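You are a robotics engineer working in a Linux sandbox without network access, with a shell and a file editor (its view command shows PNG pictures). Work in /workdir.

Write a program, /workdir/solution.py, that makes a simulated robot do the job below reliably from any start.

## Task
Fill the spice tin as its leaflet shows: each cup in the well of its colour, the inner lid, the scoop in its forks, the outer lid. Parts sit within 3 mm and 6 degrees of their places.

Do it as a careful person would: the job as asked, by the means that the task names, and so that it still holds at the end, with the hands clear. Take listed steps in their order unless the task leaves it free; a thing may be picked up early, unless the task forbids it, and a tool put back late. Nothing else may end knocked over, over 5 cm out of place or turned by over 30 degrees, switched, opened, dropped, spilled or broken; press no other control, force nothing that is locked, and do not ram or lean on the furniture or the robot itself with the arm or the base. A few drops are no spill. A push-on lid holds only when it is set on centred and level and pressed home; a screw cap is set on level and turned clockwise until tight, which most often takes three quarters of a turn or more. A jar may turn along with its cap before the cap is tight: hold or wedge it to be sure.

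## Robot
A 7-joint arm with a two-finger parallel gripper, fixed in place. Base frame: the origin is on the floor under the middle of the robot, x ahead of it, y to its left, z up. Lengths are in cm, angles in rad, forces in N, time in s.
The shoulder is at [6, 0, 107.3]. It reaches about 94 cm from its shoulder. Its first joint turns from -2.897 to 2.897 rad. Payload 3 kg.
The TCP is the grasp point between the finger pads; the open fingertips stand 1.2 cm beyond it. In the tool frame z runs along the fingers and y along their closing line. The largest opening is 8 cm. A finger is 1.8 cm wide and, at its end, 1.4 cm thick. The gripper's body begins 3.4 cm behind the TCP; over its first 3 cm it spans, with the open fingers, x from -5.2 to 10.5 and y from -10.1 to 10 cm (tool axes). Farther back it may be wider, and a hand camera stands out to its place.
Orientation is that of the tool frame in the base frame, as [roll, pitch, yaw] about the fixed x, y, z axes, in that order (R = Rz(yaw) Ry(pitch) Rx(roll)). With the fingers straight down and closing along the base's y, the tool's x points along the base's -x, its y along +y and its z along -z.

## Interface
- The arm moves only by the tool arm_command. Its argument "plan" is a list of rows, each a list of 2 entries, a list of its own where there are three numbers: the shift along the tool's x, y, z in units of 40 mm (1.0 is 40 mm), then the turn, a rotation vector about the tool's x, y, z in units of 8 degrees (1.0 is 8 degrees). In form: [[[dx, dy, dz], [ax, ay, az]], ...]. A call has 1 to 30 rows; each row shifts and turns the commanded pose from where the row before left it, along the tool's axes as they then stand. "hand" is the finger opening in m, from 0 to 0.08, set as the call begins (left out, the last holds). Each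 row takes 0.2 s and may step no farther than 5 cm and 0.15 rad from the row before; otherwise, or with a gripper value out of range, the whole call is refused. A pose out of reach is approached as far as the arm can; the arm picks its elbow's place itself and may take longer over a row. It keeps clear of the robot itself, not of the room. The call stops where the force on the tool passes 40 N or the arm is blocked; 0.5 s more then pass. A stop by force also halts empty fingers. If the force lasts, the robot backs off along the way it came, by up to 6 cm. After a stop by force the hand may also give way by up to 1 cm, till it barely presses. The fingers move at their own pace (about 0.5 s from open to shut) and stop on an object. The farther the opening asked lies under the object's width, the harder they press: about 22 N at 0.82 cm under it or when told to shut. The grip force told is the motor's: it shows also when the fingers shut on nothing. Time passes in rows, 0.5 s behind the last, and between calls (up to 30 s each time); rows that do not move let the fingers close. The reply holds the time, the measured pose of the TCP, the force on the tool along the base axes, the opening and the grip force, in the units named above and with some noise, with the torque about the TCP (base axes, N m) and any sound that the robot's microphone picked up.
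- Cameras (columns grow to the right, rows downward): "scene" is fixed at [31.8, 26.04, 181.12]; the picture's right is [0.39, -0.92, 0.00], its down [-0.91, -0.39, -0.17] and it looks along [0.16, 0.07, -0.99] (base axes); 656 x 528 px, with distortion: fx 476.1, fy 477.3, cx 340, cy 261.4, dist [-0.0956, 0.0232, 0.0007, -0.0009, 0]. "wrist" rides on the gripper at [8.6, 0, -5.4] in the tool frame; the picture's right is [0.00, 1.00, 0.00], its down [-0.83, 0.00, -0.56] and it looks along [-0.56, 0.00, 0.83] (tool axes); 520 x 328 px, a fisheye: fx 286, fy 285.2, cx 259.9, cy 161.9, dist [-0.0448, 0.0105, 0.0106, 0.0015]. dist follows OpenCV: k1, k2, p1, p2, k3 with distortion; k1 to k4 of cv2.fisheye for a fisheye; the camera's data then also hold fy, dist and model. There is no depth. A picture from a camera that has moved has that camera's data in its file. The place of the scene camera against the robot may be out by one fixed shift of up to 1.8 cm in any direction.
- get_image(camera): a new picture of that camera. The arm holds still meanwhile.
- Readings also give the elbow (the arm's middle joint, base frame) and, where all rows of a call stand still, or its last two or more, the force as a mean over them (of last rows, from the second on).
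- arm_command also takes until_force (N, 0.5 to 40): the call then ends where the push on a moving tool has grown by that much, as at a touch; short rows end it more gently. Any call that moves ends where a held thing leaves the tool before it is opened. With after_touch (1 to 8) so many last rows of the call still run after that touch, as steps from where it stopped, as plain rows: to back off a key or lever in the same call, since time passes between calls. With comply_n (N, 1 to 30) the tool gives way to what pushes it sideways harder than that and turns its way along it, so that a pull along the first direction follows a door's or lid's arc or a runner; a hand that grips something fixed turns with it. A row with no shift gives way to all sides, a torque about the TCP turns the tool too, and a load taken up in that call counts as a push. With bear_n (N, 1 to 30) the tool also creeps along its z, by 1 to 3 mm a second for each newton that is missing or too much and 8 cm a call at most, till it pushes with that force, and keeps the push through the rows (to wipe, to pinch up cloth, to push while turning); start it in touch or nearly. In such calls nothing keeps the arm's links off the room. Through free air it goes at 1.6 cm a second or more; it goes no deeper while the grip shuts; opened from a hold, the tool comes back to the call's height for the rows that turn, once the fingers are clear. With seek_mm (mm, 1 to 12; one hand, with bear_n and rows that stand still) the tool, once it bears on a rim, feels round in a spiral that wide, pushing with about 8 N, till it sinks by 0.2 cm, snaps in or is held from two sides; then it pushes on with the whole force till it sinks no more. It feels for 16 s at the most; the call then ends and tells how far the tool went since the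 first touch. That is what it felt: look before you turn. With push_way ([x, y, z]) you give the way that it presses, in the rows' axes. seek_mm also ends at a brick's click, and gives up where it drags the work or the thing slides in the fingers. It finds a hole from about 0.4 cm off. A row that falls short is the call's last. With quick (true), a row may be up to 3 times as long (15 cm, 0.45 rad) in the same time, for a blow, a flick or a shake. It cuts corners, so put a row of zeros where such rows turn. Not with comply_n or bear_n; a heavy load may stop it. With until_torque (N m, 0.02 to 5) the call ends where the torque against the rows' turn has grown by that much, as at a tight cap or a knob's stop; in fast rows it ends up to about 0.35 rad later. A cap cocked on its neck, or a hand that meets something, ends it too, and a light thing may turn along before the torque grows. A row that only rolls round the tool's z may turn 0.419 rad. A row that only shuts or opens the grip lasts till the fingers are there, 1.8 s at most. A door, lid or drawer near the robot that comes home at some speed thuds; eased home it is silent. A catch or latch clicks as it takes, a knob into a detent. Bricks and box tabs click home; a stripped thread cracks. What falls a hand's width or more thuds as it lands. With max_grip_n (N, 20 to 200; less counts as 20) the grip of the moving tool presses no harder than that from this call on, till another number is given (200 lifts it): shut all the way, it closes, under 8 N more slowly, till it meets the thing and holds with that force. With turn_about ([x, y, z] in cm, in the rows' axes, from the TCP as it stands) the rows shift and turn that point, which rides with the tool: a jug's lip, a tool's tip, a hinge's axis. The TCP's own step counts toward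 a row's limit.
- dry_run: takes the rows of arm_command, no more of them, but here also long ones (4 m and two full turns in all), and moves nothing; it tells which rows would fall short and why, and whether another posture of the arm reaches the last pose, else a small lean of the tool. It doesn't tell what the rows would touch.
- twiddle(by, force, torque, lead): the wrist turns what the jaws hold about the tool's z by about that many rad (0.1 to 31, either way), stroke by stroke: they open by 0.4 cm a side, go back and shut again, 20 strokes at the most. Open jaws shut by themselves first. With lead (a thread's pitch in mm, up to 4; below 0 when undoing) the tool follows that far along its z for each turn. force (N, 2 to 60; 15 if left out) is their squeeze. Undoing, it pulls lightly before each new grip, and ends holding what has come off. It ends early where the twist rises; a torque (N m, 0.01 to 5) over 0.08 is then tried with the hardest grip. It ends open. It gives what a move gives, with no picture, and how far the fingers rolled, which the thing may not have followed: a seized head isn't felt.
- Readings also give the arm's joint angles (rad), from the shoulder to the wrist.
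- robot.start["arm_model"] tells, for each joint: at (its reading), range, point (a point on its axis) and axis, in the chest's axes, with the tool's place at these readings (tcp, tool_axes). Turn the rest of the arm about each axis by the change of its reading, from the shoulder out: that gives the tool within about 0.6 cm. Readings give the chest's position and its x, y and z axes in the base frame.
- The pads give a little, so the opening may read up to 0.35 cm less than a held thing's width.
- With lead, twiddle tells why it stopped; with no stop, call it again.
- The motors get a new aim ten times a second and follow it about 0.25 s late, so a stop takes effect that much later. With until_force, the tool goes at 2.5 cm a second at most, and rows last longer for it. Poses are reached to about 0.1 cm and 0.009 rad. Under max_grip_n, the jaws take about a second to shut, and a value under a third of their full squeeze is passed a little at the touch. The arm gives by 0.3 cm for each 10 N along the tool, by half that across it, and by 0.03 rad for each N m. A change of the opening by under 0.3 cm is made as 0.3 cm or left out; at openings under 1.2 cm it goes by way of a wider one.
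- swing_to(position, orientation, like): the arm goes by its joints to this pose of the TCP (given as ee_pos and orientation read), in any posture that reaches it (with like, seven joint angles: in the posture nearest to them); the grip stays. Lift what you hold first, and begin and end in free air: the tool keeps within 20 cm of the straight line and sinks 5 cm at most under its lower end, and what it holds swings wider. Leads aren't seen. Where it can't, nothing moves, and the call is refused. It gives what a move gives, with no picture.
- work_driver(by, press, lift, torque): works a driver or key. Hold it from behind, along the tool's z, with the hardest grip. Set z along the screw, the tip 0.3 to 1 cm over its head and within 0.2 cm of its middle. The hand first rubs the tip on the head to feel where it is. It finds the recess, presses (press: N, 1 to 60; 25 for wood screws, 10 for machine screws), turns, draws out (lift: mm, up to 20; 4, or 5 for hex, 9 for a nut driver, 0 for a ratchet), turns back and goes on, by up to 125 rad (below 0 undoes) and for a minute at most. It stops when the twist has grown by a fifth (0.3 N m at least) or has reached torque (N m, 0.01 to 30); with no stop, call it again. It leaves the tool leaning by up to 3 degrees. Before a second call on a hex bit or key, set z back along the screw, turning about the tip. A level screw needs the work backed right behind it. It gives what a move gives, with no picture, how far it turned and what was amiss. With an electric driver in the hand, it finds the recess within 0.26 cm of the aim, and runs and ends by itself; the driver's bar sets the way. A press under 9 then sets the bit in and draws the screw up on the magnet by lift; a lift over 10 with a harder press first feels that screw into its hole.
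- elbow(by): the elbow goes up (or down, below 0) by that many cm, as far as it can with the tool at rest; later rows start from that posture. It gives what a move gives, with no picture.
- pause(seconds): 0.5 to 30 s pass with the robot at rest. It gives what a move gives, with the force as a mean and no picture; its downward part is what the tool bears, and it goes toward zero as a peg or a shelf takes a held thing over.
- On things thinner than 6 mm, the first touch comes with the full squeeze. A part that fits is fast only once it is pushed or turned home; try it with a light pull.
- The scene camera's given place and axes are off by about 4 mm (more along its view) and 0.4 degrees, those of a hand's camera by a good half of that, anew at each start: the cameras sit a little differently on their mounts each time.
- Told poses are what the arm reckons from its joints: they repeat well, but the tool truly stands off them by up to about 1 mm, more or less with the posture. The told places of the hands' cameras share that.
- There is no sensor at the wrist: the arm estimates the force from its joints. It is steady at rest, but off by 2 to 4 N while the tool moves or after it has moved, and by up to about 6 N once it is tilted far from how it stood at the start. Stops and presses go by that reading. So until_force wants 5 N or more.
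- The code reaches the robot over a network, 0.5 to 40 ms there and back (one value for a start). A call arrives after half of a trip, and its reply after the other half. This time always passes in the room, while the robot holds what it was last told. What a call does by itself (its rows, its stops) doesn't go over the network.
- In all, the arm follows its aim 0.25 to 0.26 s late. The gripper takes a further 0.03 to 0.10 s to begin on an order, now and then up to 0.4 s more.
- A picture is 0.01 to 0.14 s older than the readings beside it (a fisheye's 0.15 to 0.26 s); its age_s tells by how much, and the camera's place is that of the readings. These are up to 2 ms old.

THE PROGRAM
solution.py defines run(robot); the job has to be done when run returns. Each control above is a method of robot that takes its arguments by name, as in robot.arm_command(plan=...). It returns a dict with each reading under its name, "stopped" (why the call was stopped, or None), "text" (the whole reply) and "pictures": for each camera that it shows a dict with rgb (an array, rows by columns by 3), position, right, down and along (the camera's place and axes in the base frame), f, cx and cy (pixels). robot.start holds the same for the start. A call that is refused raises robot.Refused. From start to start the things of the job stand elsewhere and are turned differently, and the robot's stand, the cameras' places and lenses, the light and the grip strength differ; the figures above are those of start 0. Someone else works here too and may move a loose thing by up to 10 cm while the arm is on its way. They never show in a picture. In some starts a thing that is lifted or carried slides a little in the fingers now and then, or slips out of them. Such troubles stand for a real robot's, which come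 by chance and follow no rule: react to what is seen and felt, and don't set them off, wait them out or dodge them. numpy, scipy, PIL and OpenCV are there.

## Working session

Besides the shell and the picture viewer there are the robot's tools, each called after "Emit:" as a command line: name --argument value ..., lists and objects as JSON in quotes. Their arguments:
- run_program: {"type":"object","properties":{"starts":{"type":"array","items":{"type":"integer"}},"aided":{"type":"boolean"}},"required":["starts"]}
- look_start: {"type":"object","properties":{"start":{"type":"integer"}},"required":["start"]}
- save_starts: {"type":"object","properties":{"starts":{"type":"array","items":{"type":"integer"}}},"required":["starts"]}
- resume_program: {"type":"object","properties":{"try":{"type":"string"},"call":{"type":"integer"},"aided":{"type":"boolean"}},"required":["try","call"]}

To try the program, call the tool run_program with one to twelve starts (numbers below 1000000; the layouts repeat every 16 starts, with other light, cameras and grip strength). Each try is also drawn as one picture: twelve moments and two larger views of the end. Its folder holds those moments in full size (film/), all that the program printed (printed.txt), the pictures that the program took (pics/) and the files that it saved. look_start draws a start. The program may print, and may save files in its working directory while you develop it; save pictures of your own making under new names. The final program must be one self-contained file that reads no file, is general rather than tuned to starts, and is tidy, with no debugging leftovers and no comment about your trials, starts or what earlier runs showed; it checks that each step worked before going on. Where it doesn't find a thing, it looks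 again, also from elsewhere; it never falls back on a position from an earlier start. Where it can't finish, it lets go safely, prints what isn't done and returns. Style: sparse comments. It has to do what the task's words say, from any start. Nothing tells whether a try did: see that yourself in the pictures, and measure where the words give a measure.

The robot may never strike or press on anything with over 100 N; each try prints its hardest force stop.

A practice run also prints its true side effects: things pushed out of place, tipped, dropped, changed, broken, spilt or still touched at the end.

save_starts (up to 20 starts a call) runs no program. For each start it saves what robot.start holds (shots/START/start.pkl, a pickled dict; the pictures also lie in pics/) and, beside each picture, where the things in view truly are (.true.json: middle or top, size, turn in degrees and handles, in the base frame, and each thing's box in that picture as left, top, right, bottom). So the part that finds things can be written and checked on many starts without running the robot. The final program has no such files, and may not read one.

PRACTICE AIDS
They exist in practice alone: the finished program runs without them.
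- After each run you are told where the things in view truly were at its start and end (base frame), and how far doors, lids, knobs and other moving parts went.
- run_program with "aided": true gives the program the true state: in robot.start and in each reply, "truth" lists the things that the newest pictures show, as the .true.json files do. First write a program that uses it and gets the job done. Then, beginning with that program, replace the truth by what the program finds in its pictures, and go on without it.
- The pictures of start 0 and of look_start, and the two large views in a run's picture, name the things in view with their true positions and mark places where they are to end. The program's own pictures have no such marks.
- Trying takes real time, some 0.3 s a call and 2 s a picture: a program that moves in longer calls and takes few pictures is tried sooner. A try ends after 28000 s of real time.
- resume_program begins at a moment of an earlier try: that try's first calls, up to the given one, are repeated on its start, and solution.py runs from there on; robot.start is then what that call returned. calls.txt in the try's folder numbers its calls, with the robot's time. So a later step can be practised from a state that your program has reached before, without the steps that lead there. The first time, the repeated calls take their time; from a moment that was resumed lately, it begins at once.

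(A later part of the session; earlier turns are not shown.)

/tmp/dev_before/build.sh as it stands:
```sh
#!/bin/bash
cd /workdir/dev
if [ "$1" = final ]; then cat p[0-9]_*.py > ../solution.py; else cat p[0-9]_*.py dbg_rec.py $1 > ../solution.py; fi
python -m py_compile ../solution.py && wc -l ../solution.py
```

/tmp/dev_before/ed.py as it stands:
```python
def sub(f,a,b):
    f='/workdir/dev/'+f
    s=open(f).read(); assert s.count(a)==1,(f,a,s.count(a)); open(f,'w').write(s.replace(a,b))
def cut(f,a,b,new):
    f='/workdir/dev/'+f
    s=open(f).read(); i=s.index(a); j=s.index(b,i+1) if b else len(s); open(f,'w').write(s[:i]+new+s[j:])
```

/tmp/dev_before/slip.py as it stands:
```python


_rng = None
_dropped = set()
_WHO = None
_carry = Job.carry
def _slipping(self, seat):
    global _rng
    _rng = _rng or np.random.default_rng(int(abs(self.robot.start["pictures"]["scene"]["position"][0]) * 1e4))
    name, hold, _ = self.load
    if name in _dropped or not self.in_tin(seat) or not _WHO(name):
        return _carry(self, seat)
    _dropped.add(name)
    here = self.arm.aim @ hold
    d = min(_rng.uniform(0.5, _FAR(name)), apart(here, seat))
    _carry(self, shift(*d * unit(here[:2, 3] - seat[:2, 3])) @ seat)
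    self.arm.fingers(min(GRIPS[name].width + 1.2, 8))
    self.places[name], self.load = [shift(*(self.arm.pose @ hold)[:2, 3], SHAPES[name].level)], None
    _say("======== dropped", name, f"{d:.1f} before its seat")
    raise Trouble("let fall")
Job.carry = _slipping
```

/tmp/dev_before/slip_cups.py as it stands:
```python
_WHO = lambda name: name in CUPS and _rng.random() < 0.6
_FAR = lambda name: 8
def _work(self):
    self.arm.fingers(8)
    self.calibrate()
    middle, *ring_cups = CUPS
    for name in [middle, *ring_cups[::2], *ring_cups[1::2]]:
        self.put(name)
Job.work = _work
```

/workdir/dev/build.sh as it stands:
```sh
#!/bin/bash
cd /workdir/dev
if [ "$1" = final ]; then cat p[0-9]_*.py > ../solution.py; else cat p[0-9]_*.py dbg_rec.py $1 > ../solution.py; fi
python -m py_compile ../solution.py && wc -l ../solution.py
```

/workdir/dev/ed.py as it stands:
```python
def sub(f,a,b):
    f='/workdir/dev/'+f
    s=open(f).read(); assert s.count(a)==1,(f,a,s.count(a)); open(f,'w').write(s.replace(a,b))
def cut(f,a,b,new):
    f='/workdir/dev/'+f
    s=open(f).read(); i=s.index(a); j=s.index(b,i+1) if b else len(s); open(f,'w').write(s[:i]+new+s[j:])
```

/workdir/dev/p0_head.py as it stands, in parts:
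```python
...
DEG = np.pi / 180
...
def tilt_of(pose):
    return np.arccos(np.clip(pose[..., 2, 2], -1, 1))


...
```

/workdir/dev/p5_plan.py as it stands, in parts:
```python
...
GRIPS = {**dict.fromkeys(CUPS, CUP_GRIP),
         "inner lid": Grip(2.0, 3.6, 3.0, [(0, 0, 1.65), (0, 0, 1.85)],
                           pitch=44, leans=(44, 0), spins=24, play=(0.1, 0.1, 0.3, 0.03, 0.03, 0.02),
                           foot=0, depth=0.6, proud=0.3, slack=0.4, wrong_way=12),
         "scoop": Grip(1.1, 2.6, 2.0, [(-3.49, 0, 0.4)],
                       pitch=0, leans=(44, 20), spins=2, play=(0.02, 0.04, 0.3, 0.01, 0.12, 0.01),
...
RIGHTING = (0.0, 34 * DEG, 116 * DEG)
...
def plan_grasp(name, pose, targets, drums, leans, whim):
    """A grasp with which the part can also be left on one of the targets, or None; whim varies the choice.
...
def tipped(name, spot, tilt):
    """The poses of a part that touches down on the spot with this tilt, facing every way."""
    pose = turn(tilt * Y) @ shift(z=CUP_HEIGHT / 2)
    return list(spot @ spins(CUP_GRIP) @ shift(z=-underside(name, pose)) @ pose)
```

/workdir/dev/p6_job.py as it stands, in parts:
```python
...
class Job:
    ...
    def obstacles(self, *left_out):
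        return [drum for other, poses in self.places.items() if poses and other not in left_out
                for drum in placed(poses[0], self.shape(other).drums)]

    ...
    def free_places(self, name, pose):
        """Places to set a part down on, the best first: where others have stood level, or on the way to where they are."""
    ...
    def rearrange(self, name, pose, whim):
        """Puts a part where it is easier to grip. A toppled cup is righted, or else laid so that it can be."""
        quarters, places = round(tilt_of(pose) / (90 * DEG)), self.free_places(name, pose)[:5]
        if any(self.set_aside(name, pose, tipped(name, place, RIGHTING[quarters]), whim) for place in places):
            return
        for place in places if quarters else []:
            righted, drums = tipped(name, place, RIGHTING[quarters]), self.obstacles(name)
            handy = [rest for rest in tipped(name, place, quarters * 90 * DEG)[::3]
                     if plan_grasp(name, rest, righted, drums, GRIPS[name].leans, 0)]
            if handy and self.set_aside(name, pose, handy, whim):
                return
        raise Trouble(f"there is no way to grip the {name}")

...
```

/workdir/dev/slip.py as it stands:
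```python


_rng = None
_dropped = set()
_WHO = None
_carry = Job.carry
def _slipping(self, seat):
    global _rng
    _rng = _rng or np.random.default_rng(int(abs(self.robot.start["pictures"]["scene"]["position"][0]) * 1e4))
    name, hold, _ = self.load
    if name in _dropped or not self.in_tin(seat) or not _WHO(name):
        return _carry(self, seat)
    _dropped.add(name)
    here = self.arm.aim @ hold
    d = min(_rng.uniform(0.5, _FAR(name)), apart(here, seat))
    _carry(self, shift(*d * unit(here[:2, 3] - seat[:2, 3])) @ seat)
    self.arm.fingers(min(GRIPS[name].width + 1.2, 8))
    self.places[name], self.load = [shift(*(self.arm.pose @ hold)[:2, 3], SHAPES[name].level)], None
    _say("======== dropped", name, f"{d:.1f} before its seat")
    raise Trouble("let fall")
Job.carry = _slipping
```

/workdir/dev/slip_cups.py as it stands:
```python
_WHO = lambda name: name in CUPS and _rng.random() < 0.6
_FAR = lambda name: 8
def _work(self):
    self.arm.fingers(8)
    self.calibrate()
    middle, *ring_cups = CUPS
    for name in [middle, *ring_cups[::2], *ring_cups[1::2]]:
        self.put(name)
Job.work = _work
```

```bash
cd /workdir/dev; mkdir -p bak/ctx7; cp p?_*.py bak/ctx7/; python - <<'E'
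from ed import *
sub('p6_job.py','''        quarters, places = round(tilt_of(pose) / (90 * DEG)), self.free_places(name, pose)[:5]
''','''        quarters, drums, leans = round(tilt_of(pose) / (90 * DEG)), self.obstacles(name), GRIPS[name].leans
        places = self.free_places(name, pose)[:5] if plan_grasp(name, pose, [pose], drums, leans, 0) else []
''')
sub('p6_job.py','''            righted, drums = tipped(name, place, RIGHTING[quarters]), self.obstacles(name)
            handy = [rest for rest in tipped(name, place, quarters * 90 * DEG)[::3]
                     if plan_grasp(name, rest, righted, drums, GRIPS[name].leans, 0)]
''','''            righted, rests = tipped(name, place, RIGHTING[quarters]), tipped(name, place, quarters * 90 * DEG)
            handy = [rest for rest in rests[::3] if plan_grasp(name, rest, righted, drums, leans, 0)]
''')
E
./build.sh tiltput.py
```

```text
1414 ../solution.py
```

Emit:
run_program --starts '[39,41,42,33]' --aided true

```text
start 39: the program ran to its end; ended at 266 s after 127 calls; force stops 0; side effects: none; picture: runs/039_start39/film.png
truly, at the start (base frame, cm): round spice tin middle [49.9, 47.0, 76.4], turned -45.0 degrees; turmeric cup middle [51.0, 18.2, 76.6], turned -148.0 degrees; chilli cup middle [12.0, 57.5, 76.3], turned 179.0 degrees; cardamom cup middle [63.6, 41.2, 76.2], turned 63.0 degrees; salt cup middle [25.6, 42.3, 76.3], turned -70.0 degrees; cumin cup middle [59.3, 25.0, 76.6], turned 20.0 degrees; mustard seed cup middle [26.6, 52.9, 76.6], turned 35.0 degrees; rose petal cup middle [54.4, 31.7, 76.3], turned 177.0 degrees; inner lid middle [36.6, 70.3, 76.0], turned 50.0 degrees; wooden spice scoop middle [27.3, 61.5, 75.9], turned -49.0 degrees; outer lid middle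 [76.4, 29.6, 77.7], turned -34.0 degrees; spice board middle [67.5, 25.1, 74.4], turned -45.0 degrees
truly, at the end (base frame, cm): round spice tin middle [49.9, 47.0, 76.4], turned -45.0 degrees; turmeric cup middle [51.0, 18.2, 76.6], turned -148.0 degrees; chilli cup middle [12.0, 57.5, 76.3], turned 179.0 degrees; cardamom cup middle [55.6, 48.6, 76.2], turned 47.0 degrees; salt cup middle [25.6, 42.3, 76.3], turned -70.0 degrees; cumin cup middle [59.4, 24.8, 76.6], turned 21.0 degrees; mustard seed cup middle [26.6, 52.9, 76.6], turned 35.0 degrees; rose petal cup middle [48.4, 41.4, 76.2], turned 175.0 degrees; inner lid middle [36.6, 70.3, 76.0], turned 50.0 degrees; wooden spice scoop middle [27.3, 61.5, 75.9], turned -49.0 degrees; outer lid middle [76.4, 29.6, 77.7], turned -34.0 degrees; spice board middle [67.5, 25.1, 74.4], turned -45.0 degrees; spice board middle [30.2, 64.3, 74.7], turned -49.0 degrees; spice tin leaflet middle [72.5, 67.1, 87.3], turned -44.0 degrees
Another try at the cardamom cup: let fall.
Another try at the rose petal cup: let fall.
cpu 56.1 pics 36 calls 128

start 41: the program ran to its end; ended at 448 s after 169 calls; force stops 0; side effects: none; picture: runs/039_start41/film.png
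truly, at the start (base frame, cm): round spice tin middle [52.0, 31.4, 76.4], turned -136.0 degrees; turmeric cup middle [65.8, 20.9, 76.6], turned 163.0 degrees; chilli cup middle [24.1, 44.7, 76.3], turned 21.0 degrees; cardamom cup middle [77.1, 5.4, 76.6], turned 148.0 degrees; salt cup middle [24.7, 57.0, 76.6], turned 35.0 degrees; cumin cup middle [72.9, 35.8, 76.3], turned -47.0 degrees; mustard seed cup middle [30.2, 37.2, 76.2], turned 3.0 degrees; rose petal cup middle [68.2, 12.2, 76.6], turned -126.0 degrees; inner lid middle [42.7, 62.4, 76.0], turned -48.0 degrees; wooden spice scoop middle [34.3, 54.5, 75.9], turned -48.0 degrees; outer lid middle [88.0, 23.4, 77.6], turned 123.0 degrees; spice board middle [37.1, 57.4, 74.7], turned -48.0 degrees
truly, at the end (base frame, cm): round spice tin middle [52.0, 31.4, 76.4], turned -136.0 degrees; turmeric cup middle [65.8, 20.9, 76.6], turned 163.0 degrees; chilli cup middle [24.1, 44.7, 76.3], turned 21.0 degrees; cardamom cup middle [77.1, 5.4, 76.6], turned 148.0 degrees; salt cup middle [24.7, 57.0, 76.6], turned 35.0 degrees; cumin cup middle [56.2, 35.4, 76.2], turned 109.0 degrees; mustard seed cup middle [30.2, 37.2, 76.2], turned 3.0 degrees; rose petal cup middle [68.2, 12.2, 76.6], turned -126.0 degrees; inner lid middle [42.7, 62.4, 76.0], turned -48.0 degrees; wooden spice scoop middle [34.3, 54.5, 75.9], turned -48.0 degrees; outer lid middle [88.0, 23.4, 77.6], turned 123.0 degrees; spice board middle [74.6, 18.0, 74.4], turned -45.0 degrees; spice board middle [37.1, 57.4, 74.7], turned -48.0 degrees; spice tin leaflet middle [75.4, 64.8, 87.3], turned -44.0 degrees
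Another try at the cumin cup: let fall.
cpu 149.5 pics 57 calls 170

start 42: the program ran to its end; ended at 699 s after 281 calls; force stops 0; side effects: none; picture: runs/039_start42/film.png
truly, at the start (base frame, cm): round spice tin middle [48.4, 45.5, 76.4], turned -41.0 degrees; turmeric cup middle [59.7, 37.0, 76.3], turned -127.0 degrees; chilli cup middle [14.6, 52.3, 76.3], turned -74.0 degrees; cardamom cup middle [70.2, 23.5, 76.6], turned -32.0 degrees; salt cup middle [22.0, 49.0, 76.6], turned 55.0 degrees; cumin cup middle [47.5, 19.0, 76.3], turned -96.0 degrees; mustard seed cup middle [32.4, 49.1, 76.2], turned -159.0 degrees; rose petal cup middle [54.7, 31.7, 76.3], turned 31.0 degrees; inner lid middle [33.2, 70.0, 76.0], turned -45.0 degrees; wooden spice scoop middle [25.3, 61.7, 75.9], turned -45.0 degrees; outer lid middle [81.4, 31.6, 77.6], turned 46.0 degrees; spice board middle [67.5, 25.1, 74.4], turned -45.0 degrees
truly, at the end (base frame, cm): round spice tin middle [48.4, 45.5, 76.4], turned -41.0 degrees; turmeric cup middle [48.4, 45.5, 76.2], turned -30.0 degrees; chilli cup middle [14.6, 52.3, 76.3], turned -74.0 degrees; cardamom cup middle [70.2, 23.5, 76.6], turned -32.0 degrees; salt cup middle [22.0, 49.0, 76.6], turned 55.0 degrees; cumin cup middle [44.0, 49.4, 76.2], turned -24.0 degrees; mustard seed cup middle [32.4, 49.1, 76.2], turned -159.0 degrees; rose petal cup middle [47.3, 39.7, 76.2], turned 139.0 degrees; inner lid middle [33.2, 70.0, 76.0], turned -45.0 degrees; wooden spice scoop middle [25.3, 61.7, 75.9], turned -45.0 degrees; outer lid middle [81.4, 31.6, 77.6], turned 46.0 degrees; spice board middle [67.5, 25.1, 74.4], turned -45.0 degrees; spice board middle [27.9, 64.7, 74.7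], turned -45.0 degrees; spice tin leaflet middle [68.1, 71.6, 87.3], turned -53.0 degrees
Another try at the turmeric cup: let fall.
Another try at the cumin cup: let fall.
Another try at the rose petal cup: let fall.
cpu 181.1 pics 88 calls 282

start 33: the program ran to its end; ended at 490 s after 205 calls; force stops 0; side effects: none; picture: runs/039_start33/film.png
truly, at the start (base frame, cm): round spice tin middle [59.7, 49.6, 76.4], turned -45.0 degrees; turmeric cup middle [54.4, 24.7, 76.3], turned 99.0 degrees; chilli cup middle [22.6, 50.7, 76.4], turned 37.0 degrees; cardamom cup middle [65.4, 14.2, 76.6], turned 106.0 degrees; salt cup middle [20.5, 59.7, 76.6], turned -33.0 degrees; cumin cup middle [74.8, 45.1, 76.3], turned -20.0 degrees; mustard seed cup middle [38.8, 50.0, 76.6], turned -154.0 degrees; rose petal cup middle [70.9, 21.4, 76.6], turned -45.0 degrees; inner lid middle [47.3, 65.7, 76.0], turned 138.0 degrees; wooden spice scoop middle [33.8, 59.1, 75.9], turned -46.0 degrees; outer lid middle [79.8, 30.3, 77.7], turned -45.0 degrees
truly, at the end (base frame, cm): round spice tin middle [59.7, 49.6, 76.4], turned -45.0 degrees; turmeric cup middle [59.8, 49.6, 76.2], turned -44.0 degrees; chilli cup middle [22.6, 50.7, 76.4], turned 37.0 degrees; cardamom cup middle [65.4, 14.2, 76.6], turned 106.0 degrees; salt cup middle [20.5, 59.7, 76.6], turned -33.0 degrees; cumin cup middle [55.6, 53.7, 76.2], turned 4.0 degrees; mustard seed cup middle [38.8, 50.0, 76.6], turned -154.0 degrees; rose petal cup middle [70.9, 21.4, 76.6], turned -45.0 degrees; inner lid middle [47.3, 65.7, 76.0], turned 138.0 degrees; wooden spice scoop middle [33.8, 59.1, 75.9], turned -46.0 degrees; outer lid middle [79.8, 30.3, 77.7], turned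 -45.0 degrees; spice board middle [36.5, 62.1, 74.7], turned -46.0 degrees; spice tin leaflet middle [76.8, 74.0, 87.3], turned -41.0 degrees; spice board middle [74.6, 25.1, 74.4], turned -45.0 degrees
Another try at the turmeric cup: let fall.
Another try at the turmeric cup: a move was stopped (stopped in row 7: the held thing left the tool; the commanded pose is now the measured one).
Another try at the cumin cup: let fall.
cpu 124.9 pics 62 calls 206
```

```bash
cd /workdir/runs; for s in 41 42 33; do echo == $s; grep -E "dropped|fallen|places|lower|TROUBLE|inspect|in place" 039_start$s/debug.txt | cut -c1-190; done
```

```text
== 41
[25 p12] inspect cumin cup true [72.9, 35.8, 76.3] err [ 0.01 -0.01  0.1 ] tilt 16.6/16 score 0.70/0.57
[36 p14] ======== dropped cumin cup
[57 p23] inspect cumin cup NONE score 0.57/0.79
[69 p29] fallen cumin cup true [70.2, 53.5, 76.3] err [-0.02 -0.02  0.04] tilt 89.8/90 score 0.51/0.35
[73 p31] inspect turmeric cup true [65.8, 20.9, 76.6] err [ 0.04 -0.07  0.07] tilt 0.6/0 score 0.68/0.58
[85 p37] fallen cumin cup true [70.2, 53.5, 76.3] err [-0.02 -0.02  0.03] tilt 89.9/90 score 0.51/0.34
[85 p37] places [([64.0, 45.2], 0.28, 9.5), ([60.0, 51.8], 0.25, 11.5), ([60.7, 49.6], 0.28, 11.5), ([70.7, 42.4], 0.27, 12.9), ([66.6, 48.2], 0.31, 13.5)]
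[101 p40]   lower height -0.49 twist -83 stretch 65.1 off [-0.06  0.02] F [-0.2, -2.1, 2.0]
[118 p46] fallen cumin cup true [64.1, 45.3, 76.3] err [ 0.02 -0.    0.01] tilt 90.1/90 score 0.54/0.38
[118 p46] places [([53.8, 47.3], 0.2, 7.3), ([57.7, 46.4], 0.23, 7.3), ([56.0, 51.4], 0.23, 8.3), ([67.6, 36.3], 0.24, 7.6), ([59.1, 49.0], 0.37, 10.2)]
[134 p49]   lower height -inf twist 60 stretch 66.3 off [0.03 0.02] F [-0.5, -2.6, 6.1]
[142 p51] inspect cumin cup true [53.8, 50.3, 75.8] err [-0.02 -0.01  0.13] tilt 0.4/0 score 0.64/0.54
[158 p55]   lower height 0.08 twist 9 stretch 53.4 off [ 0.07 -0.03] F [-1.4, -2.7, 3.4]
[166 p57] inspect cumin cup true [56.2, 35.4, 76.2] err [0.01 0.01 0.06] tilt 1.7/0 score 0.65/0.52
[166 p57]   in place True [-0.03 -0.08  0.06] [  1.44  -0.89 -44.47]
== 42
[26 p12] inspect turmeric cup true [59.7, 37.0, 76.3] err [-0.01 -0.03  0.01] tilt 15.6/15 score 0.68/0.56
[37 p14] ======== dropped turmeric cup
[44 p16] inspect turmeric cup true [60.1, 36.6, 76.4] err [-0.02 -0.   -0.02] tilt 20.2/20 score 0.66/0.57
[60 p20]   lower height 0.06 twist 2 stretch 58.4 off [0.   0.03] F [-1.9, -1.2, 0.4]
[68 p22] inspect turmeric cup true [48.4, 45.5, 76.2] err [-0.02 -0.01  0.07] tilt 2.3/0 score 0.55/0.50
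[68 p22]   in place True [-0.03 -0.06  0.07] [ 2.22  0.79 41.05]
[72 p24] inspect cumin cup true [47.5, 19.0, 76.3] err [ 0.05 -0.03 -0.03] tilt 15.2/15 score 0.72/0.60
[84 p26] ======== dropped cumin cup
[105 p35] inspect cumin cup NONE score 0.60/0.70
[119 p41] fallen cumin cup true [51.3, 23.5, 77.1] err [ 0.05 -0.08  0.03] tilt 89.9/90 score 0.53/0.39
[123 p43] inspect cardamom cup true [70.2, 23.5, 76.6] err [ 0.05  0.01 -0.03] tilt 2.1/0 score 0.59/0.52
[127 p45] inspect mustard seed cup true [32.4, 49.1, 76.2] err [ 0.01 -0.07 -0.03] tilt 13.8/14 score 0.66/0.55
[131 p47] inspect rose petal cup true [54.7, 31.7, 76.3] err [-0.02 -0.02  0.03] tilt 16.9/17 score 0.66/0.54
[144 p53] fallen cumin cup true [51.3, 23.5, 77.1] err [ 0.04 -0.08  0.03] tilt 90.6/90 score 0.55/0.38
[144 p53] places [([60.6, 24.2], 0.1, 6.9), ([64.3, 27.4], 0.1, 4.8), ([42.8, 31.6], 0.22, 6.1), ([60.4, 26.5], 0.31, 5.0), ([46.3, 29.6], 0.4, 6.2)]
[158 p56]   lower height -0.03 twist 6 stretch 43.8 off [0.05 0.03] F [-0.8, 1.8, 3.6]
[166 p58] inspect cumin cup true [59.5, 23.6, 76.6] err [ 0.06 -0.07  0.01] tilt 0.6/0 score 0.73/0.57
[182 p62]   lower height 0.07 twist 87 stretch 54.5 off [0.   0.05] F [-1.4, 0.0, 0.8]
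[190 p64] inspect cumin cup true [44.1, 49.4, 76.2] err [-0.07 -0.04  0.07] tilt 0.6/0 score 0.69/0.55
[190 p64]   in place True [ 0.07 -0.03  0.07] [  -0.1    -0.79 -139.09]
[194 p66] inspect rose petal cup true [54.7, 31.7, 76.3] err [-0.02 -0.02  0.05] tilt 16.9/16 score 0.65/0.55
[205 p68] ======== dropped rose petal cup
[214 p71] inspect rose petal cup NONE score 0.55/0.59
[229 p77] fallen rose petal cup true [58.3, 27.9, 77.1] err [ 0.02 -0.08  0.04] tilt 89.5/90 score 0.57/0.44
[229 p77] places [([49.2, 32.6], 0.43, 4.1), ([59.5, 26.5], 0.87, 8.8), ([56.5, 29.1], 1.0, 9.5), ([63.4, 25.4], 0.76, 4.8), ([52.6, 30.4], 0.96, 6.9)]
[246 p80]   lower height -inf twist 8 stretch 42.4 off [0.05 0.09] F [-1.7, -0.4, 4.1]
[254 p82] inspect rose petal cup true [46.8, 31.2, 75.8] err [-0.01 -0.04  0.01] tilt 0.2/0 score 0.69/0.59
[270 p86]   lower height 0.03 twist 35 stretch 49.5 off [-0.01 -0.03] F [-2.7, -0.2, 1.3]
[278 p88] inspect rose petal cup true [47.3, 39.7, 76.2] err [-0.03 -0.05  0.01] tilt 0.8/0 score 0.60/0.54
[278 p88]   in place True [0.08 0.   0.01] [ -0.92   0.23 101.  ]
== 33
[26 p12] inspect turmeric cup true [54.4, 24.7, 76.3] err [-0.09 -0.03 -0.03] tilt 15.3/15 score 0.68/0.60
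[37 p14] ======== dropped turmeric cup
[46 p17] inspect turmeric cup NONE score 0.60/0.69
[60 p23] fallen turmeric cup true [58.7, 20.3, 77.1] err [-0.03  0.05 -0.02] tilt 89.9/90 score 0.61/0.42
[64 p25] inspect cardamom cup true [65.4, 14.2, 76.6] err [-0.05  0.01 -0.03] tilt 0.6/0 score 0.68/0.58
[68 p27] inspect cumin cup true [74.8, 45.1, 76.3] err [-0.08 -0.   -0.05] tilt 15.0/15 score 0.67/0.51
[72 p29] inspect rose petal cup true [70.9, 21.4, 76.6] err [ 0.01  0.01 -0.1 ] tilt 1.0/0 score 0.63/0.50
[85 p35] fallen turmeric cup true [58.7, 20.3, 77.1] err [-0.04  0.05  0.01] tilt 89.7/90 score 0.61/0.45
[85 p35] places [([50.7, 26.8], 0.16, 15.7), ([53.5, 29.2], 0.26, 12.5), ([63.8, 26.1], 0.11, 6.2), ([56.8, 30.7], 0.32, 10.4), ([65.7, 29.6], 0.13, 5.2)]
[99 p38]   lower height -0.77 twist -1 stretch 62.1 off [-0.04 -0.02] F [-0.6, -0.3, 3.2]
[107 p40] inspect turmeric cup true [53.2, 27.8, 75.8] err [-0.06  0.03 -0.09] tilt 0.9/0 score 0.62/0.56
[127 p44] inspect turmeric cup true [52.9, 36.9, 75.8] err [-0.01  0.   -0.03] tilt 0.3/0 score 0.65/0.56
[144 p48]   lower height -0.01 twist 2 stretch 65.1 off [0.03 0.02] F [-1.3, -0.4, 0.6]
[152 p50] inspect turmeric cup true [59.8, 49.6, 76.2] err [-0.06  0.   -0.05] tilt 0.8/0 score 0.60/0.53
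[152 p50]   in place True [-0.01  0.1  -0.05] [-0.86 -0.02 45.08]
[156 p52] inspect cumin cup true [74.8, 45.1, 76.3] err [-0.07  0.02 -0.05] tilt 14.7/15 score 0.66/0.50
[169 p54] ======== dropped cumin cup
[176 p56] inspect cumin cup true [74.7, 45.1, 76.3] err [-0.09 -0.01 -0.04] tilt 14.5/14 score 0.66/0.51
[194 p60]   lower height 0.03 twist -92 stretch 64.8 off [-0.02  0.08] F [0.0, 0.2, -0.8]
[202 p62] inspect cumin cup true [55.6, 53.7, 76.2] err [ 0.   -0.   -0.02] tilt 1.7/0 score 0.67/0.53
[202 p62]   in place True [ 0.01  0.03 -0.02] [  -0.16   -2.15 -134.91]
```

```bash
cd /workdir/dev; ./build.sh "slip.py slip_cups.py"
```

```text
1421 ../solution.py
```

Emit:
run_program --starts '[38,39,40,41]' --aided true

```text
start 38: the program ran to its end; ended at 1052 s after 395 calls; force stops 0; side effects: none; picture: runs/040_start38/film.png
truly, at the start (base frame, cm): round spice tin middle [49.6, 39.2, 76.4], turned 63.0 degrees; turmeric cup middle [60.2, 23.9, 76.6], turned -48.0 degrees; chilli cup middle [29.2, 56.4, 76.6], turned -43.0 degrees; cardamom cup middle [71.9, 14.5, 76.6], turned 71.0 degrees; salt cup middle [26.3, 63.1, 76.6], turned 156.0 degrees; cumin cup middle [65.3, 18.1, 76.6], turned -48.0 degrees; mustard seed cup middle [14.8, 60.2, 75.8], turned 176.0 degrees; rose petal cup middle [70.8, 22.9, 76.6], turned -48.0 degrees; inner lid middle [42.8, 71.1, 76.0], turned -43.0 degrees; wooden spice scoop middle [35.2, 62.5, 75.9], turned -43.0 degrees; outer lid middle [88.6, 32.4, 77.6], turned 133.0 degrees; spice board middle [74.7, 26.4, 74.4], turned -48.0 degrees
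truly, at the end (base frame, cm): round spice tin middle [49.6, 39.2, 76.4], turned 63.0 degrees; turmeric cup middle [49.6, 39.3, 76.2], turned -109.0 degrees; chilli cup middle [52.2, 44.4, 76.2], turned -45.0 degrees; cardamom cup middle [71.9, 14.5, 76.6], turned 71.0 degrees; salt cup middle [43.7, 38.9, 76.2], turned 23.0 degrees; cumin cup middle [65.3, 18.1, 76.6], turned -48.0 degrees; mustard seed cup middle [47.4, 34.0, 77.1], turned -58.0 degrees; rose petal cup middle [70.8, 22.9, 76.6], turned -48.0 degrees; inner lid middle [42.8, 71.1, 76.0], turned -43.0 degrees; wooden spice scoop middle [35.2, 62.5, 75.9], turned -43.0 degrees; outer lid middle [88.6, 32.4, 77.6], turned 133.0 degrees; spice board middle [74.7, 26.4, 74.4], turned -48.0 degrees; spice board middle [37.7, 65.6, 74.7], turned -43.0 degrees
Another try at the turmeric cup: let fall.
Another try at the chilli cup: let fall.
Another try at the salt cup: let fall.
Another try at the mustard seed cup: let fall.
Another try at the mustard seed cup: the mustard seed cup has moved.
Stopped: the mustard seed cup was not found. Not done: cardamom cup, cumin cup, mustard seed cup, rose petal cup, inner lid, scoop, outer lid.
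cpu 347.0 pics 149 calls 395

start 39: the program ran to its end; ended at 623 s after 289 calls; force stops 0; side effects: none; picture: runs/040_start39/film.png
truly, at the start (base frame, cm): round spice tin middle [49.9, 47.0, 76.4], turned -45.0 degrees; turmeric cup middle [51.0, 18.2, 76.6], turned -148.0 degrees; chilli cup middle [12.0, 57.5, 76.3], turned 179.0 degrees; cardamom cup middle [63.6, 41.2, 76.2], turned 63.0 degrees; salt cup middle [25.6, 42.3, 76.3], turned -70.0 degrees; cumin cup middle [59.3, 25.0, 76.6], turned 20.0 degrees; mustard seed cup middle [26.6, 52.9, 76.6], turned 35.0 degrees; rose petal cup middle [54.4, 31.7, 76.3], turned 177.0 degrees; inner lid middle [36.6, 70.3, 76.0], turned 50.0 degrees; wooden spice scoop middle [27.3, 61.5, 75.9], turned -49.0 degrees; outer lid middle [76.4, 29.6, 77.7], turned -34.0 degrees; spice board middle [67.5, 25.1, 74.4], turned -45.0 degrees
truly, at the end (base frame, cm): round spice tin middle [49.9, 47.0, 76.4], turned -45.0 degrees; turmeric cup middle [49.9, 47.0, 76.2], turned 155.0 degrees; chilli cup middle [53.9, 42.9, 76.2], turned -85.0 degrees; cardamom cup middle [55.5, 48.6, 76.2], turned -57.0 degrees; salt cup middle [51.4, 52.7, 76.2], turned -99.0 degrees; cumin cup middle [45.7, 51.1, 76.2], turned 123.0 degrees; mustard seed cup middle [44.2, 45.5, 76.2], turned -19.0 degrees; rose petal cup middle [48.4, 41.4, 76.2], turned 126.0 degrees; inner lid middle [36.6, 70.3, 76.0], turned 50.0 degrees; wooden spice scoop middle [27.3, 61.5, 75.9], turned -49.0 degrees; outer lid middle [76.4, 29.6, 77.7], turned -34.0 degrees; spice board middle [67.5, 25.1, 74.4], turned -45.0 degrees; spice board middle [30.2, 64.3, 74.7], turned -49.0 degrees; spice tin leaflet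 middle [72.5, 67.1, 87.3], turned -44.0 degrees
Another try at the turmeric cup: let fall.
Another try at the mustard seed cup: let fall.
Another try at the rose petal cup: let fall.
cpu 130.0 pics 85 calls 290

start 40: the program ran to its end; ended at 1747 s after 598 calls; force stops 0; side effects: none; picture: runs/040_start40/film.png
truly, at the start (base frame, cm): round spice tin middle [47.5, 29.8, 76.4], turned 103.0 degrees; turmeric cup middle [53.7, 9.5, 76.6], turned 78.0 degrees; chilli cup middle [18.1, 53.9, 76.6], turned -40.0 degrees; cardamom cup middle [68.4, -5.1, 76.6], turned -139.0 degrees; salt cup middle [11.6, 48.7, 76.4], turned -72.0 degrees; cumin cup middle [62.2, 5.7, 76.6], turned -45.0 degrees; mustard seed cup middle [27.0, 38.5, 76.6], turned -134.0 degrees; rose petal cup middle [67.4, 10.8, 76.6], turned -45.0 degrees; inner lid middle [37.1, 61.3, 76.0], turned -59.0 degrees; wooden spice scoop middle [28.9, 50.2, 75.9], turned -47.0 degrees; outer lid middle [80.4, 18.5, 77.7], turned -50.0 degrees; spice board middle [31.7, 53.1, 74.7], turned -47.0 degrees; tiffin lid middle [12.9, 62.1, 75.4], turned 135.0 degrees
truly, at the end (base frame, cm): round spice tin middle [47.6, 29.8, 76.4], turned 103.0 degrees; turmeric cup middle [47.6, 29.8, 76.2], turned -12.0 degrees; chilli cup middle [46.3, 35.5, 76.2], turned 22.0 degrees; cardamom cup middle [48.8, 24.2, 76.9], turned -106.0 degrees; salt cup middle [43.4, 25.8, 76.2], turned -73.0 degrees; cumin cup middle [62.2, 5.7, 76.6], turned -45.0 degrees; mustard seed cup middle [53.2, 28.1, 76.2], turned 98.0 degrees; rose petal cup middle [67.4, 10.8, 76.6], turned -45.0 degrees; inner lid middle [37.1, 61.3, 76.0], turned -59.0 degrees; wooden spice scoop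 middle [28.9, 50.2, 75.9], turned -47.0 degrees; outer lid middle [80.4, 18.5, 77.7], turned -50.0 degrees; spice board middle [31.7, 53.1, 74.7], turned -47.0 degrees; tiffin lid middle [12.9, 62.1, 75.4], turned 135.0 degrees; red tiffin tin middle [1.9, 65.8, 76.3], turned -45.0 degrees; blue napkin middle [22.1, 77.9, 76.6], its own corners [[20.9, 79.1, 74.0], [29.6, 82.8, 74.5], [21.4, 85.0, 74.1], [14.3, 77.3, 74.7]], 14% lying open
Another try at the turmeric cup: let fall.
Another try at the turmeric cup: a move fell short.
Another try at the chilli cup: let fall.
Another try at the mustard seed cup: let fall.
Another try at the cardamom cup: let fall.
Another try at the cardamom cup: there is no way to grip the cardamom cup.
Another try at the cardamom cup: the cardamom cup has moved.
Another try at the cardamom cup: there is no way to grip the cardamom cup.
Another try at the cardamom cup: the cardamom cup has moved.
Stopped: the cardamom cup was not found. Not done: cardamom cup, cumin cup, rose petal cup, inner lid, scoop, outer lid.
cpu 739.1 pics 212 calls 599

start 41: the program ran to its end; ended at 608 s after 303 calls; force stops 0; side effects: none; picture: runs/040_start41/film.png
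truly, at the start (base frame, cm): round spice tin middle [52.0, 31.4, 76.4], turned -136.0 degrees; turmeric cup middle [65.8, 20.9, 76.6], turned 163.0 degrees; chilli cup middle [24.1, 44.7, 76.3], turned 21.0 degrees; cardamom cup middle [77.1, 5.4, 76.6], turned 148.0 degrees; salt cup middle [24.7, 57.0, 76.6], turned 35.0 degrees; cumin cup middle [72.9, 35.8, 76.3], turned -47.0 degrees; mustard seed cup middle [30.2, 37.2, 76.2], turned 3.0 degrees; rose petal cup middle [68.2, 12.2, 76.6], turned -126.0 degrees; inner lid middle [42.7, 62.4, 76.0], turned -48.0 degrees; wooden spice scoop middle [34.3, 54.5, 75.9], turned -48.0 degrees; outer lid middle [88.0, 23.4, 77.6], turned 123.0 degrees; spice board middle [37.1, 57.4, 74.7], turned -48.0 degrees
truly, at the end (base frame, cm): round spice tin middle [52.0, 31.4, 76.4], turned -135.0 degrees; turmeric cup middle [52.1, 31.4, 76.2], turned -123.0 degrees; chilli cup middle [48.0, 27.3, 76.2], turned 29.0 degrees; cardamom cup middle [53.6, 25.7, 76.2], turned -106.0 degrees; salt cup middle [57.7, 29.8, 76.2], turned -51.0 degrees; cumin cup middle [56.3, 35.5, 76.2], turned 4.0 degrees; mustard seed cup middle [50.7, 37.0, 76.2], turned 67.0 degrees; rose petal cup middle [46.5, 32.9, 76.2], turned 144.0 degrees; inner lid middle [42.7, 62.4, 76.0], turned -48.0 degrees; wooden spice scoop middle [34.3, 54.5, 75.9], turned -48.0 degrees; outer lid middle [88.0, 23.4, 77.6], turned 123.0 degrees; spice board middle [37.1, 57.4, 74.7], turned -48.0 degrees; spice board middle [74.6, 18.0, 74.4], turned -45.0 degrees; spice tin leaflet middle [75.4, 64.8, 87.3], turned -44.0 degrees
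Another try at the turmeric cup: let fall.
Another try at the chilli cup: let fall.
Another try at the cumin cup: let fall.
Another try at the rose petal cup: let fall.
cpu 99.0 pics 82 calls 304
```

```bash
cd /workdir/runs; echo == 38; sed -n '/dropped mustard/,$p' 040_start38/debug.txt | cut -c1-200 | head -50; echo == 40; sed -n '/dropped carda/,$p' 040_start40/debug.txt | grep -v "no grasp" | cut -c1-200 | head -80
```

```text
== 38
[156 p44] ======== dropped mustard seed cup 5.5 before its seat
[177 p53] inspect mustard seed cup NONE score 0.54/0.53
[203 p65] fallen mustard seed cup true [47.4, 34.0, 77.1] err [-11.55  -0.45  -0.63] tilt 120.2/109 score 0.61/0.42
[203 p65]   no grasp
[203 p65] neighbours False
[203 p65]   grasp mustard seed cup [-0.85  0.   -1.7 ] lean 0 twist -3 stretch 37.9
[203 p65] places [([14.7, 60.3], 1.0, 18.5), ([29.1, 56.5], 0.05, 7.7), ([26.1, 63.1], 1.0, 6.7), ([60.1, 24.1], 0.13, 5.6), ([36.9, 38.7], 0.26, 3.8)]
[203 p65]   no grasp
[203 p65]   no grasp
[203 p65]   no grasp
[203 p65]   no grasp
[203 p65]   no grasp
[203 p65]   grasp mustard seed cup [-0.45  0.   -1.  ] lean 42 twist -81 stretch 57.6
[203 p65]   grasp mustard seed cup [-0.45 -0.   -1.  ] lean 42 twist -36 stretch 66.8
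[203 p65]   grasp mustard seed cup [-0.47  0.   -1.03] lean 38 twist 8 stretch 67.9
[203 p65]   grasp mustard seed cup [-0.45  0.   -1.  ] lean 42 twist 53 stretch 64.0
[203 p65]   grasp mustard seed cup [-0.45  0.   -1.  ] lean 42 twist 97 stretch 53.8
[203 p65]   grasp mustard seed cup [ 0.57  0.   -1.21] lean 18 twist -37 stretch 48.6
[203 p65]   grasp mustard seed cup [ 0.57  0.   -1.21] lean 18 twist 8 stretch 47.6
[203 p65]   grasp mustard seed cup [ 0.57  0.   -1.21] lean 18 twist 54 stretch 49.8
[203 p65]   grasp mustard seed cup [-0.89  0.   -1.62] lean 8 twist -3 stretch 40.6
[207 p66] TROUBLE in take the mustard seed cup has moved
[216 p69] fallen mustard seed cup NONE score 0.61/0.42
[230 p76] survey {'card': 1, 'cumi': 1, 'must': 3, 'rose': 1, 'inne': 1, 'scoo': 3, 'oute': 1} wrong: ['mustard seed cup']
[249 p85] inspect mustard seed cup NONE score 0.67/0.56
[268 p94] inspect mustard seed cup NONE score 0.33/0.33
[270 p94] TROUBLE in inspect a move fell short
[279 p95] swing [-1.02  1.39  2.02  2.47 -1.1   1.7   0.88] [ 0.62 -0.41  0.02  2.58  0.01  0.98 -0.01] None [ 0.03  0.02 -0.03]
[295 p103] inspect mustard seed cup NONE score 0.39/0.40
[303 p106] swing [ 1.06 -0.53 -0.67  2.56 -0.37  1.05  0.3 ] [ 0.35 -0.42  0.01  2.58  0.    0.98  0.  ] None [-0.02 -0.01 -0.02]
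[317 p112] fallen mustard seed cup NONE score 0.39/0.40
[331 p119] survey {'card': 1, 'cumi': 1, 'must': 2, 'rose': 1, 'inne': 1, 'scoo': 3, 'oute': 1} wrong: ['mustard seed cup']
[349 p128] inspect mustard seed cup NONE score 0.41/0.40
[367 p137] inspect mustard seed cup NONE score 0.31/0.35
[385 p146] inspect mustard seed cup NONE score 0.36/0.36
[391 p149] fallen mustard seed cup NONE score 0.36/0.36
== 40
[385 p120] ======== dropped cardamom cup 6.7 before its seat
[406 p129] inspect cardamom cup NONE score 0.50/0.50
[418 p135] fallen cardamom cup true [48.8, 24.2, 76.9] err [0.01 0.07 0.05] tilt 86.5/87 score 0.50/0.43
[418 p135] neighbours False
[447 p147] fallen cardamom cup NONE score 0.39/0.41
[462 p154] survey {'card': 1, 'inne': 1, 'oute': 1} wrong: []
[468 p157] inspect cardamom cup NONE score 0.39/0.41
[480 p163] fallen cardamom cup true [48.8, 24.2, 76.9] err [-22.17   3.86  -0.66] tilt 114.4/87 score 0.48/0.41
[480 p163] neighbours False
[480 p163]   grasp cardamom cup [-0.89  0.   -1.62] lean 2 twist -8 stretch 28.9
[480 p163] places [([27.0, 38.5], 0.05, 9.5), ([31.1, 40.7], 0.05, 6.7), ([31.8, 29.3], 0.21, 7.0), ([18.0, 53.9], 1.0, 8.4), ([68.5, -5.1], 1.0, 10.1)]
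[480 p163]   grasp cardamom cup [-0.45  0.   -1.  ] lean 42 twist -60 stretch 45.9
[480 p163]   grasp cardamom cup [-0.45 -0.   -1.  ] lean 42 twist -16 stretch 52.1
[480 p163]   grasp cardamom cup [-0.45  0.   -1.  ] lean 42 twist 28 stretch 51.1
[480 p163]   grasp cardamom cup [-0.52  0.   -1.1 ] lean 30 twist 73 stretch 40.8
[480 p163]   grasp cardamom cup [ 0.54  0.   -1.14] lean 26 twist -62 stretch 33.6
[480 p163]   grasp cardamom cup [ 0.54  0.   -1.14] lean 26 twist -17 stretch 30.4
[480 p163]   grasp cardamom cup [ 0.54  0.   -1.14] lean 26 twist 29 stretch 30.8
[480 p163]   grasp cardamom cup [-0.45 -0.   -1.  ] lean 42 twist -105 stretch 36.0
[480 p163]   grasp cardamom cup [-0.59  0.   -1.5 ] lean 14 twist -8 stretch 33.0
[484 p164] TROUBLE in take the cardamom cup has moved
[500 p170] fallen cardamom cup true [48.8, 24.2, 76.9] err [0.   0.06 0.07] tilt 86.3/87 score 0.48/0.38
[500 p170] neighbours False
[516 p176] fallen cardamom cup true [48.8, 24.2, 76.9] err [-22.16   4.01  -0.46] tilt 115.4/87 score 0.56/0.44
[516 p176] neighbours False
[516 p176]   grasp cardamom cup [-0.87 -0.   -1.66] lean 1 twist -8 stretch 28.1
[516 p176] places [([27.0, 38.5], 0.05, 9.5), ([31.2, 40.9], 0.03, 6.6), ([31.8, 29.5], 0.21, 7.0), ([18.0, 53.9], 1.0, 8.4), ([68.5, -5.1], 1.0, 10.1)]
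[516 p176]   grasp cardamom cup [-0.45  0.   -1.  ] lean 42 twist -60 stretch 45.9
[516 p176]   grasp cardamom cup [-0.45 -0.   -1.  ] lean 42 twist -16 stretch 52.1
[516 p176]   grasp cardamom cup [-0.45  0.   -1.  ] lean 42 twist 28 stretch 51.1
[516 p176]   grasp cardamom cup [-0.52  0.   -1.1 ] lean 30 twist 73 stretch 40.8
[516 p176]   grasp cardamom cup [ 0.54  0.   -1.14] lean 26 twist -62 stretch 33.6
[516 p176]   grasp cardamom cup [ 0.54  0.   -1.14] lean 26 twist -17 stretch 30.4
[516 p176]   grasp cardamom cup [ 0.54  0.   -1.14] lean 26 twist 29 stretch 30.8
[516 p176]   grasp cardamom cup [-0.45 -0.   -1.  ] lean 42 twist -105 stretch 36.0
[516 p176]   grasp cardamom cup [-0.92 -0.   -1.5 ] lean 15 twist -8 stretch 33.5
[520 p177] TROUBLE in take the cardamom cup has moved
[529 p180] fallen cardamom cup NONE score 0.56/0.44
[543 p187] survey {'card': 1, 'inne': 1, 'oute': 1} wrong: ['cardamom cup']
[549 p190] inspect cardamom cup NONE score 0.56/0.44
[557 p193] swing [ 1.47 -0.85 -1.03  2.53 -0.75  1.25  0.6 ] [ 0.32 -0.42  0.01  2.58  0.    0.98 -0.01] None [ 0.02 -0.03  0.01]
[557 p193] fallen cardamom cup NONE score 0.56/0.44
[571 p200] survey {'card': 2, 'inne': 1, 'oute': 1} wrong: ['cardamom cup']
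[577 p203] inspect cardamom cup NONE score 0.56/0.44
[583 p206] inspect cardamom cup NONE score 0.56/0.44
[595 p212] fallen cardamom cup NONE score 0.36/0.24
```

```bash
cd /workdir/dev; cat pv.py; cat hv.py; ls ../runs/040_start38/pics | sed -n '100,140p' | tr '\n' ' '; ls -la ../runs/040_start38/
```

```text
import sys
from hv import *
# usage: pv.py run scale x0 y0 x1 y1 pics...
pics,notes=runviews(sys.argv[1]); sc=float(sys.argv[2]); x0,y0,x1,y1=map(int,sys.argv[3:7]); ims=[]
for a in sys.argv[7:]:
    p=int(a.rstrip('o')); s=pics[p]
    im=cv2.resize(np.clip(s['pic']['rgb'][...,::-1]*1.25,0,255).astype(np.uint8),None,fx=sc,fy=sc,interpolation=cv2.INTER_CUBIC)
    if a.endswith('o'):
        for kind,q,name,pose,mount in notes:
            if q==p or (kind=='inspect' and q==p+1):
                v=mkview(s,mount); sh=tin(name) if kind=='tin' else tin({}) if name=='tin' else SHAPES[name]
                P,_=v.outline(sh,pose)
                for u in (v.project(P)+0.5)*sc-0.5: cv2.circle(im,tuple(np.round(u*16).astype(int)),16,(255,255,0) if kind=='tin' else (0,255,255),-1,cv2.LINE_AA,4)
    im=im[int(y0*sc):int(y1*sc),int(x0*sc):int(x1*sc)].copy(); cv2.putText(im,a,(3,14),0,0.5,(0,255,0)); ims.append(im)
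cv2.imwrite('/tmp/m.png',mont(ims,max(1,min(len(ims),1600//ims[0].shape[1]))))
import sys
from lib import *
def runviews(run):
    log=pickle.load(open(f'/workdir/runs/{run}/log.pkl','rb'))
    out={}; last=log[0][2]; n=0
    for i,(name,kw,r) in enumerate(log):
        if name=='get_image':
            n+=1
            if 'wrist' in r['pictures']: out[n]=dict(i=i,pic=r['pictures']['wrist'],arm=last,truth={t['name']:t for t in r.get('truth',[])})
        elif 'ee_pos' in r: last=r
    return out, pickle.load(open(f'/workdir/runs/{run}/notes.pkl','rb'))
if __name__=='__main__':
    pics,notes=runviews(sys.argv[1])
    want=[int(a) for a in sys.argv[2:]]
    ims=[]
    for kind,p,name,pose,mount in notes:
        if p in want:
            v=mkview(pics[p],mount)
            ims.append(draw(v,SHAPES[name],pose,scale=3,pad=60))
    mont(ims,'/tmp/m.png') if False else None
    H=max(i.shape[0] for i in ims)
    ims=[np.pad(i,((0,H-i.shape[0]),(0,4),(0,0))) for i in ims]
    rows=[np.hstack(ims[k:k+3]) for k in range(0,len(ims),3)]
    W=max(r.shape[1] for r in rows)
    cv2.imwrite('/tmp/m.png',np.vstack([np.pad(r,((0,4),(0,W-r.shape[1]),(0,0))) for r in rows]))
197_wrist.png 199_wrist.json 199_wrist.png 201_wrist.json 201_wrist.png 203_wrist.json 203_wrist.png 206_wrist.json 206_wrist.png 208_wrist.json 208_wrist.png 210_wrist.json 210_wrist.png 212_wrist.json 212_wrist.png 214_wrist.json 214_wrist.png 218_wrist.json 218_wrist.png 220_wrist.json 220_wrist.png 222_wrist.json 222_wrist.png 226_wrist.json 226_wrist.png 228_wrist.json 228_wrist.png 230_wrist.json 230_wrist.png 233_wrist.json 233_wrist.png 235_wrist.json 235_wrist.png 237_wrist.json 237_wrist.png 242_wrist.json 242_wrist.png 247_wrist.json 247_wrist.png 249_wrist.json 249_wrist.png total 80164
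drwxr-xr-x   4 agent agent     4096 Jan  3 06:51 .
drwxr-xr-x 156 agent agent     4096 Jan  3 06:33 ..
-rw-r--r--   1 agent agent     9020 Jan  1  1970 calls.txt
-rw-r--r--   1 agent agent     6896 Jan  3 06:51 debug.txt
drwxr-xr-x   2 agent agent     4096 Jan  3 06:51 film
-rw-r--r--   1 agent agent  1552133 Jan  1  1970 film.png
-rw-r--r--   1 agent agent  1266252 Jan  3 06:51 lite.pkl
-rw-r--r--   1 agent agent 79135179 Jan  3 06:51 log.pkl
-rw-r--r--   1 agent agent     6288 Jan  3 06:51 notes.pkl
drwxr-xr-x   2 agent agent    12288 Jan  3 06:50 pics
-rw-r--r--   1 agent agent      411 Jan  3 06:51 printed.txt
-rw-r--r--   1 agent agent    69398 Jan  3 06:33 solution.py
```

```bash
cd /workdir/dev; python pv.py 040_start38 1 0 0 520 328 54 55 56 57 58 59 63 64o 65o
```

```text
(no output)
```

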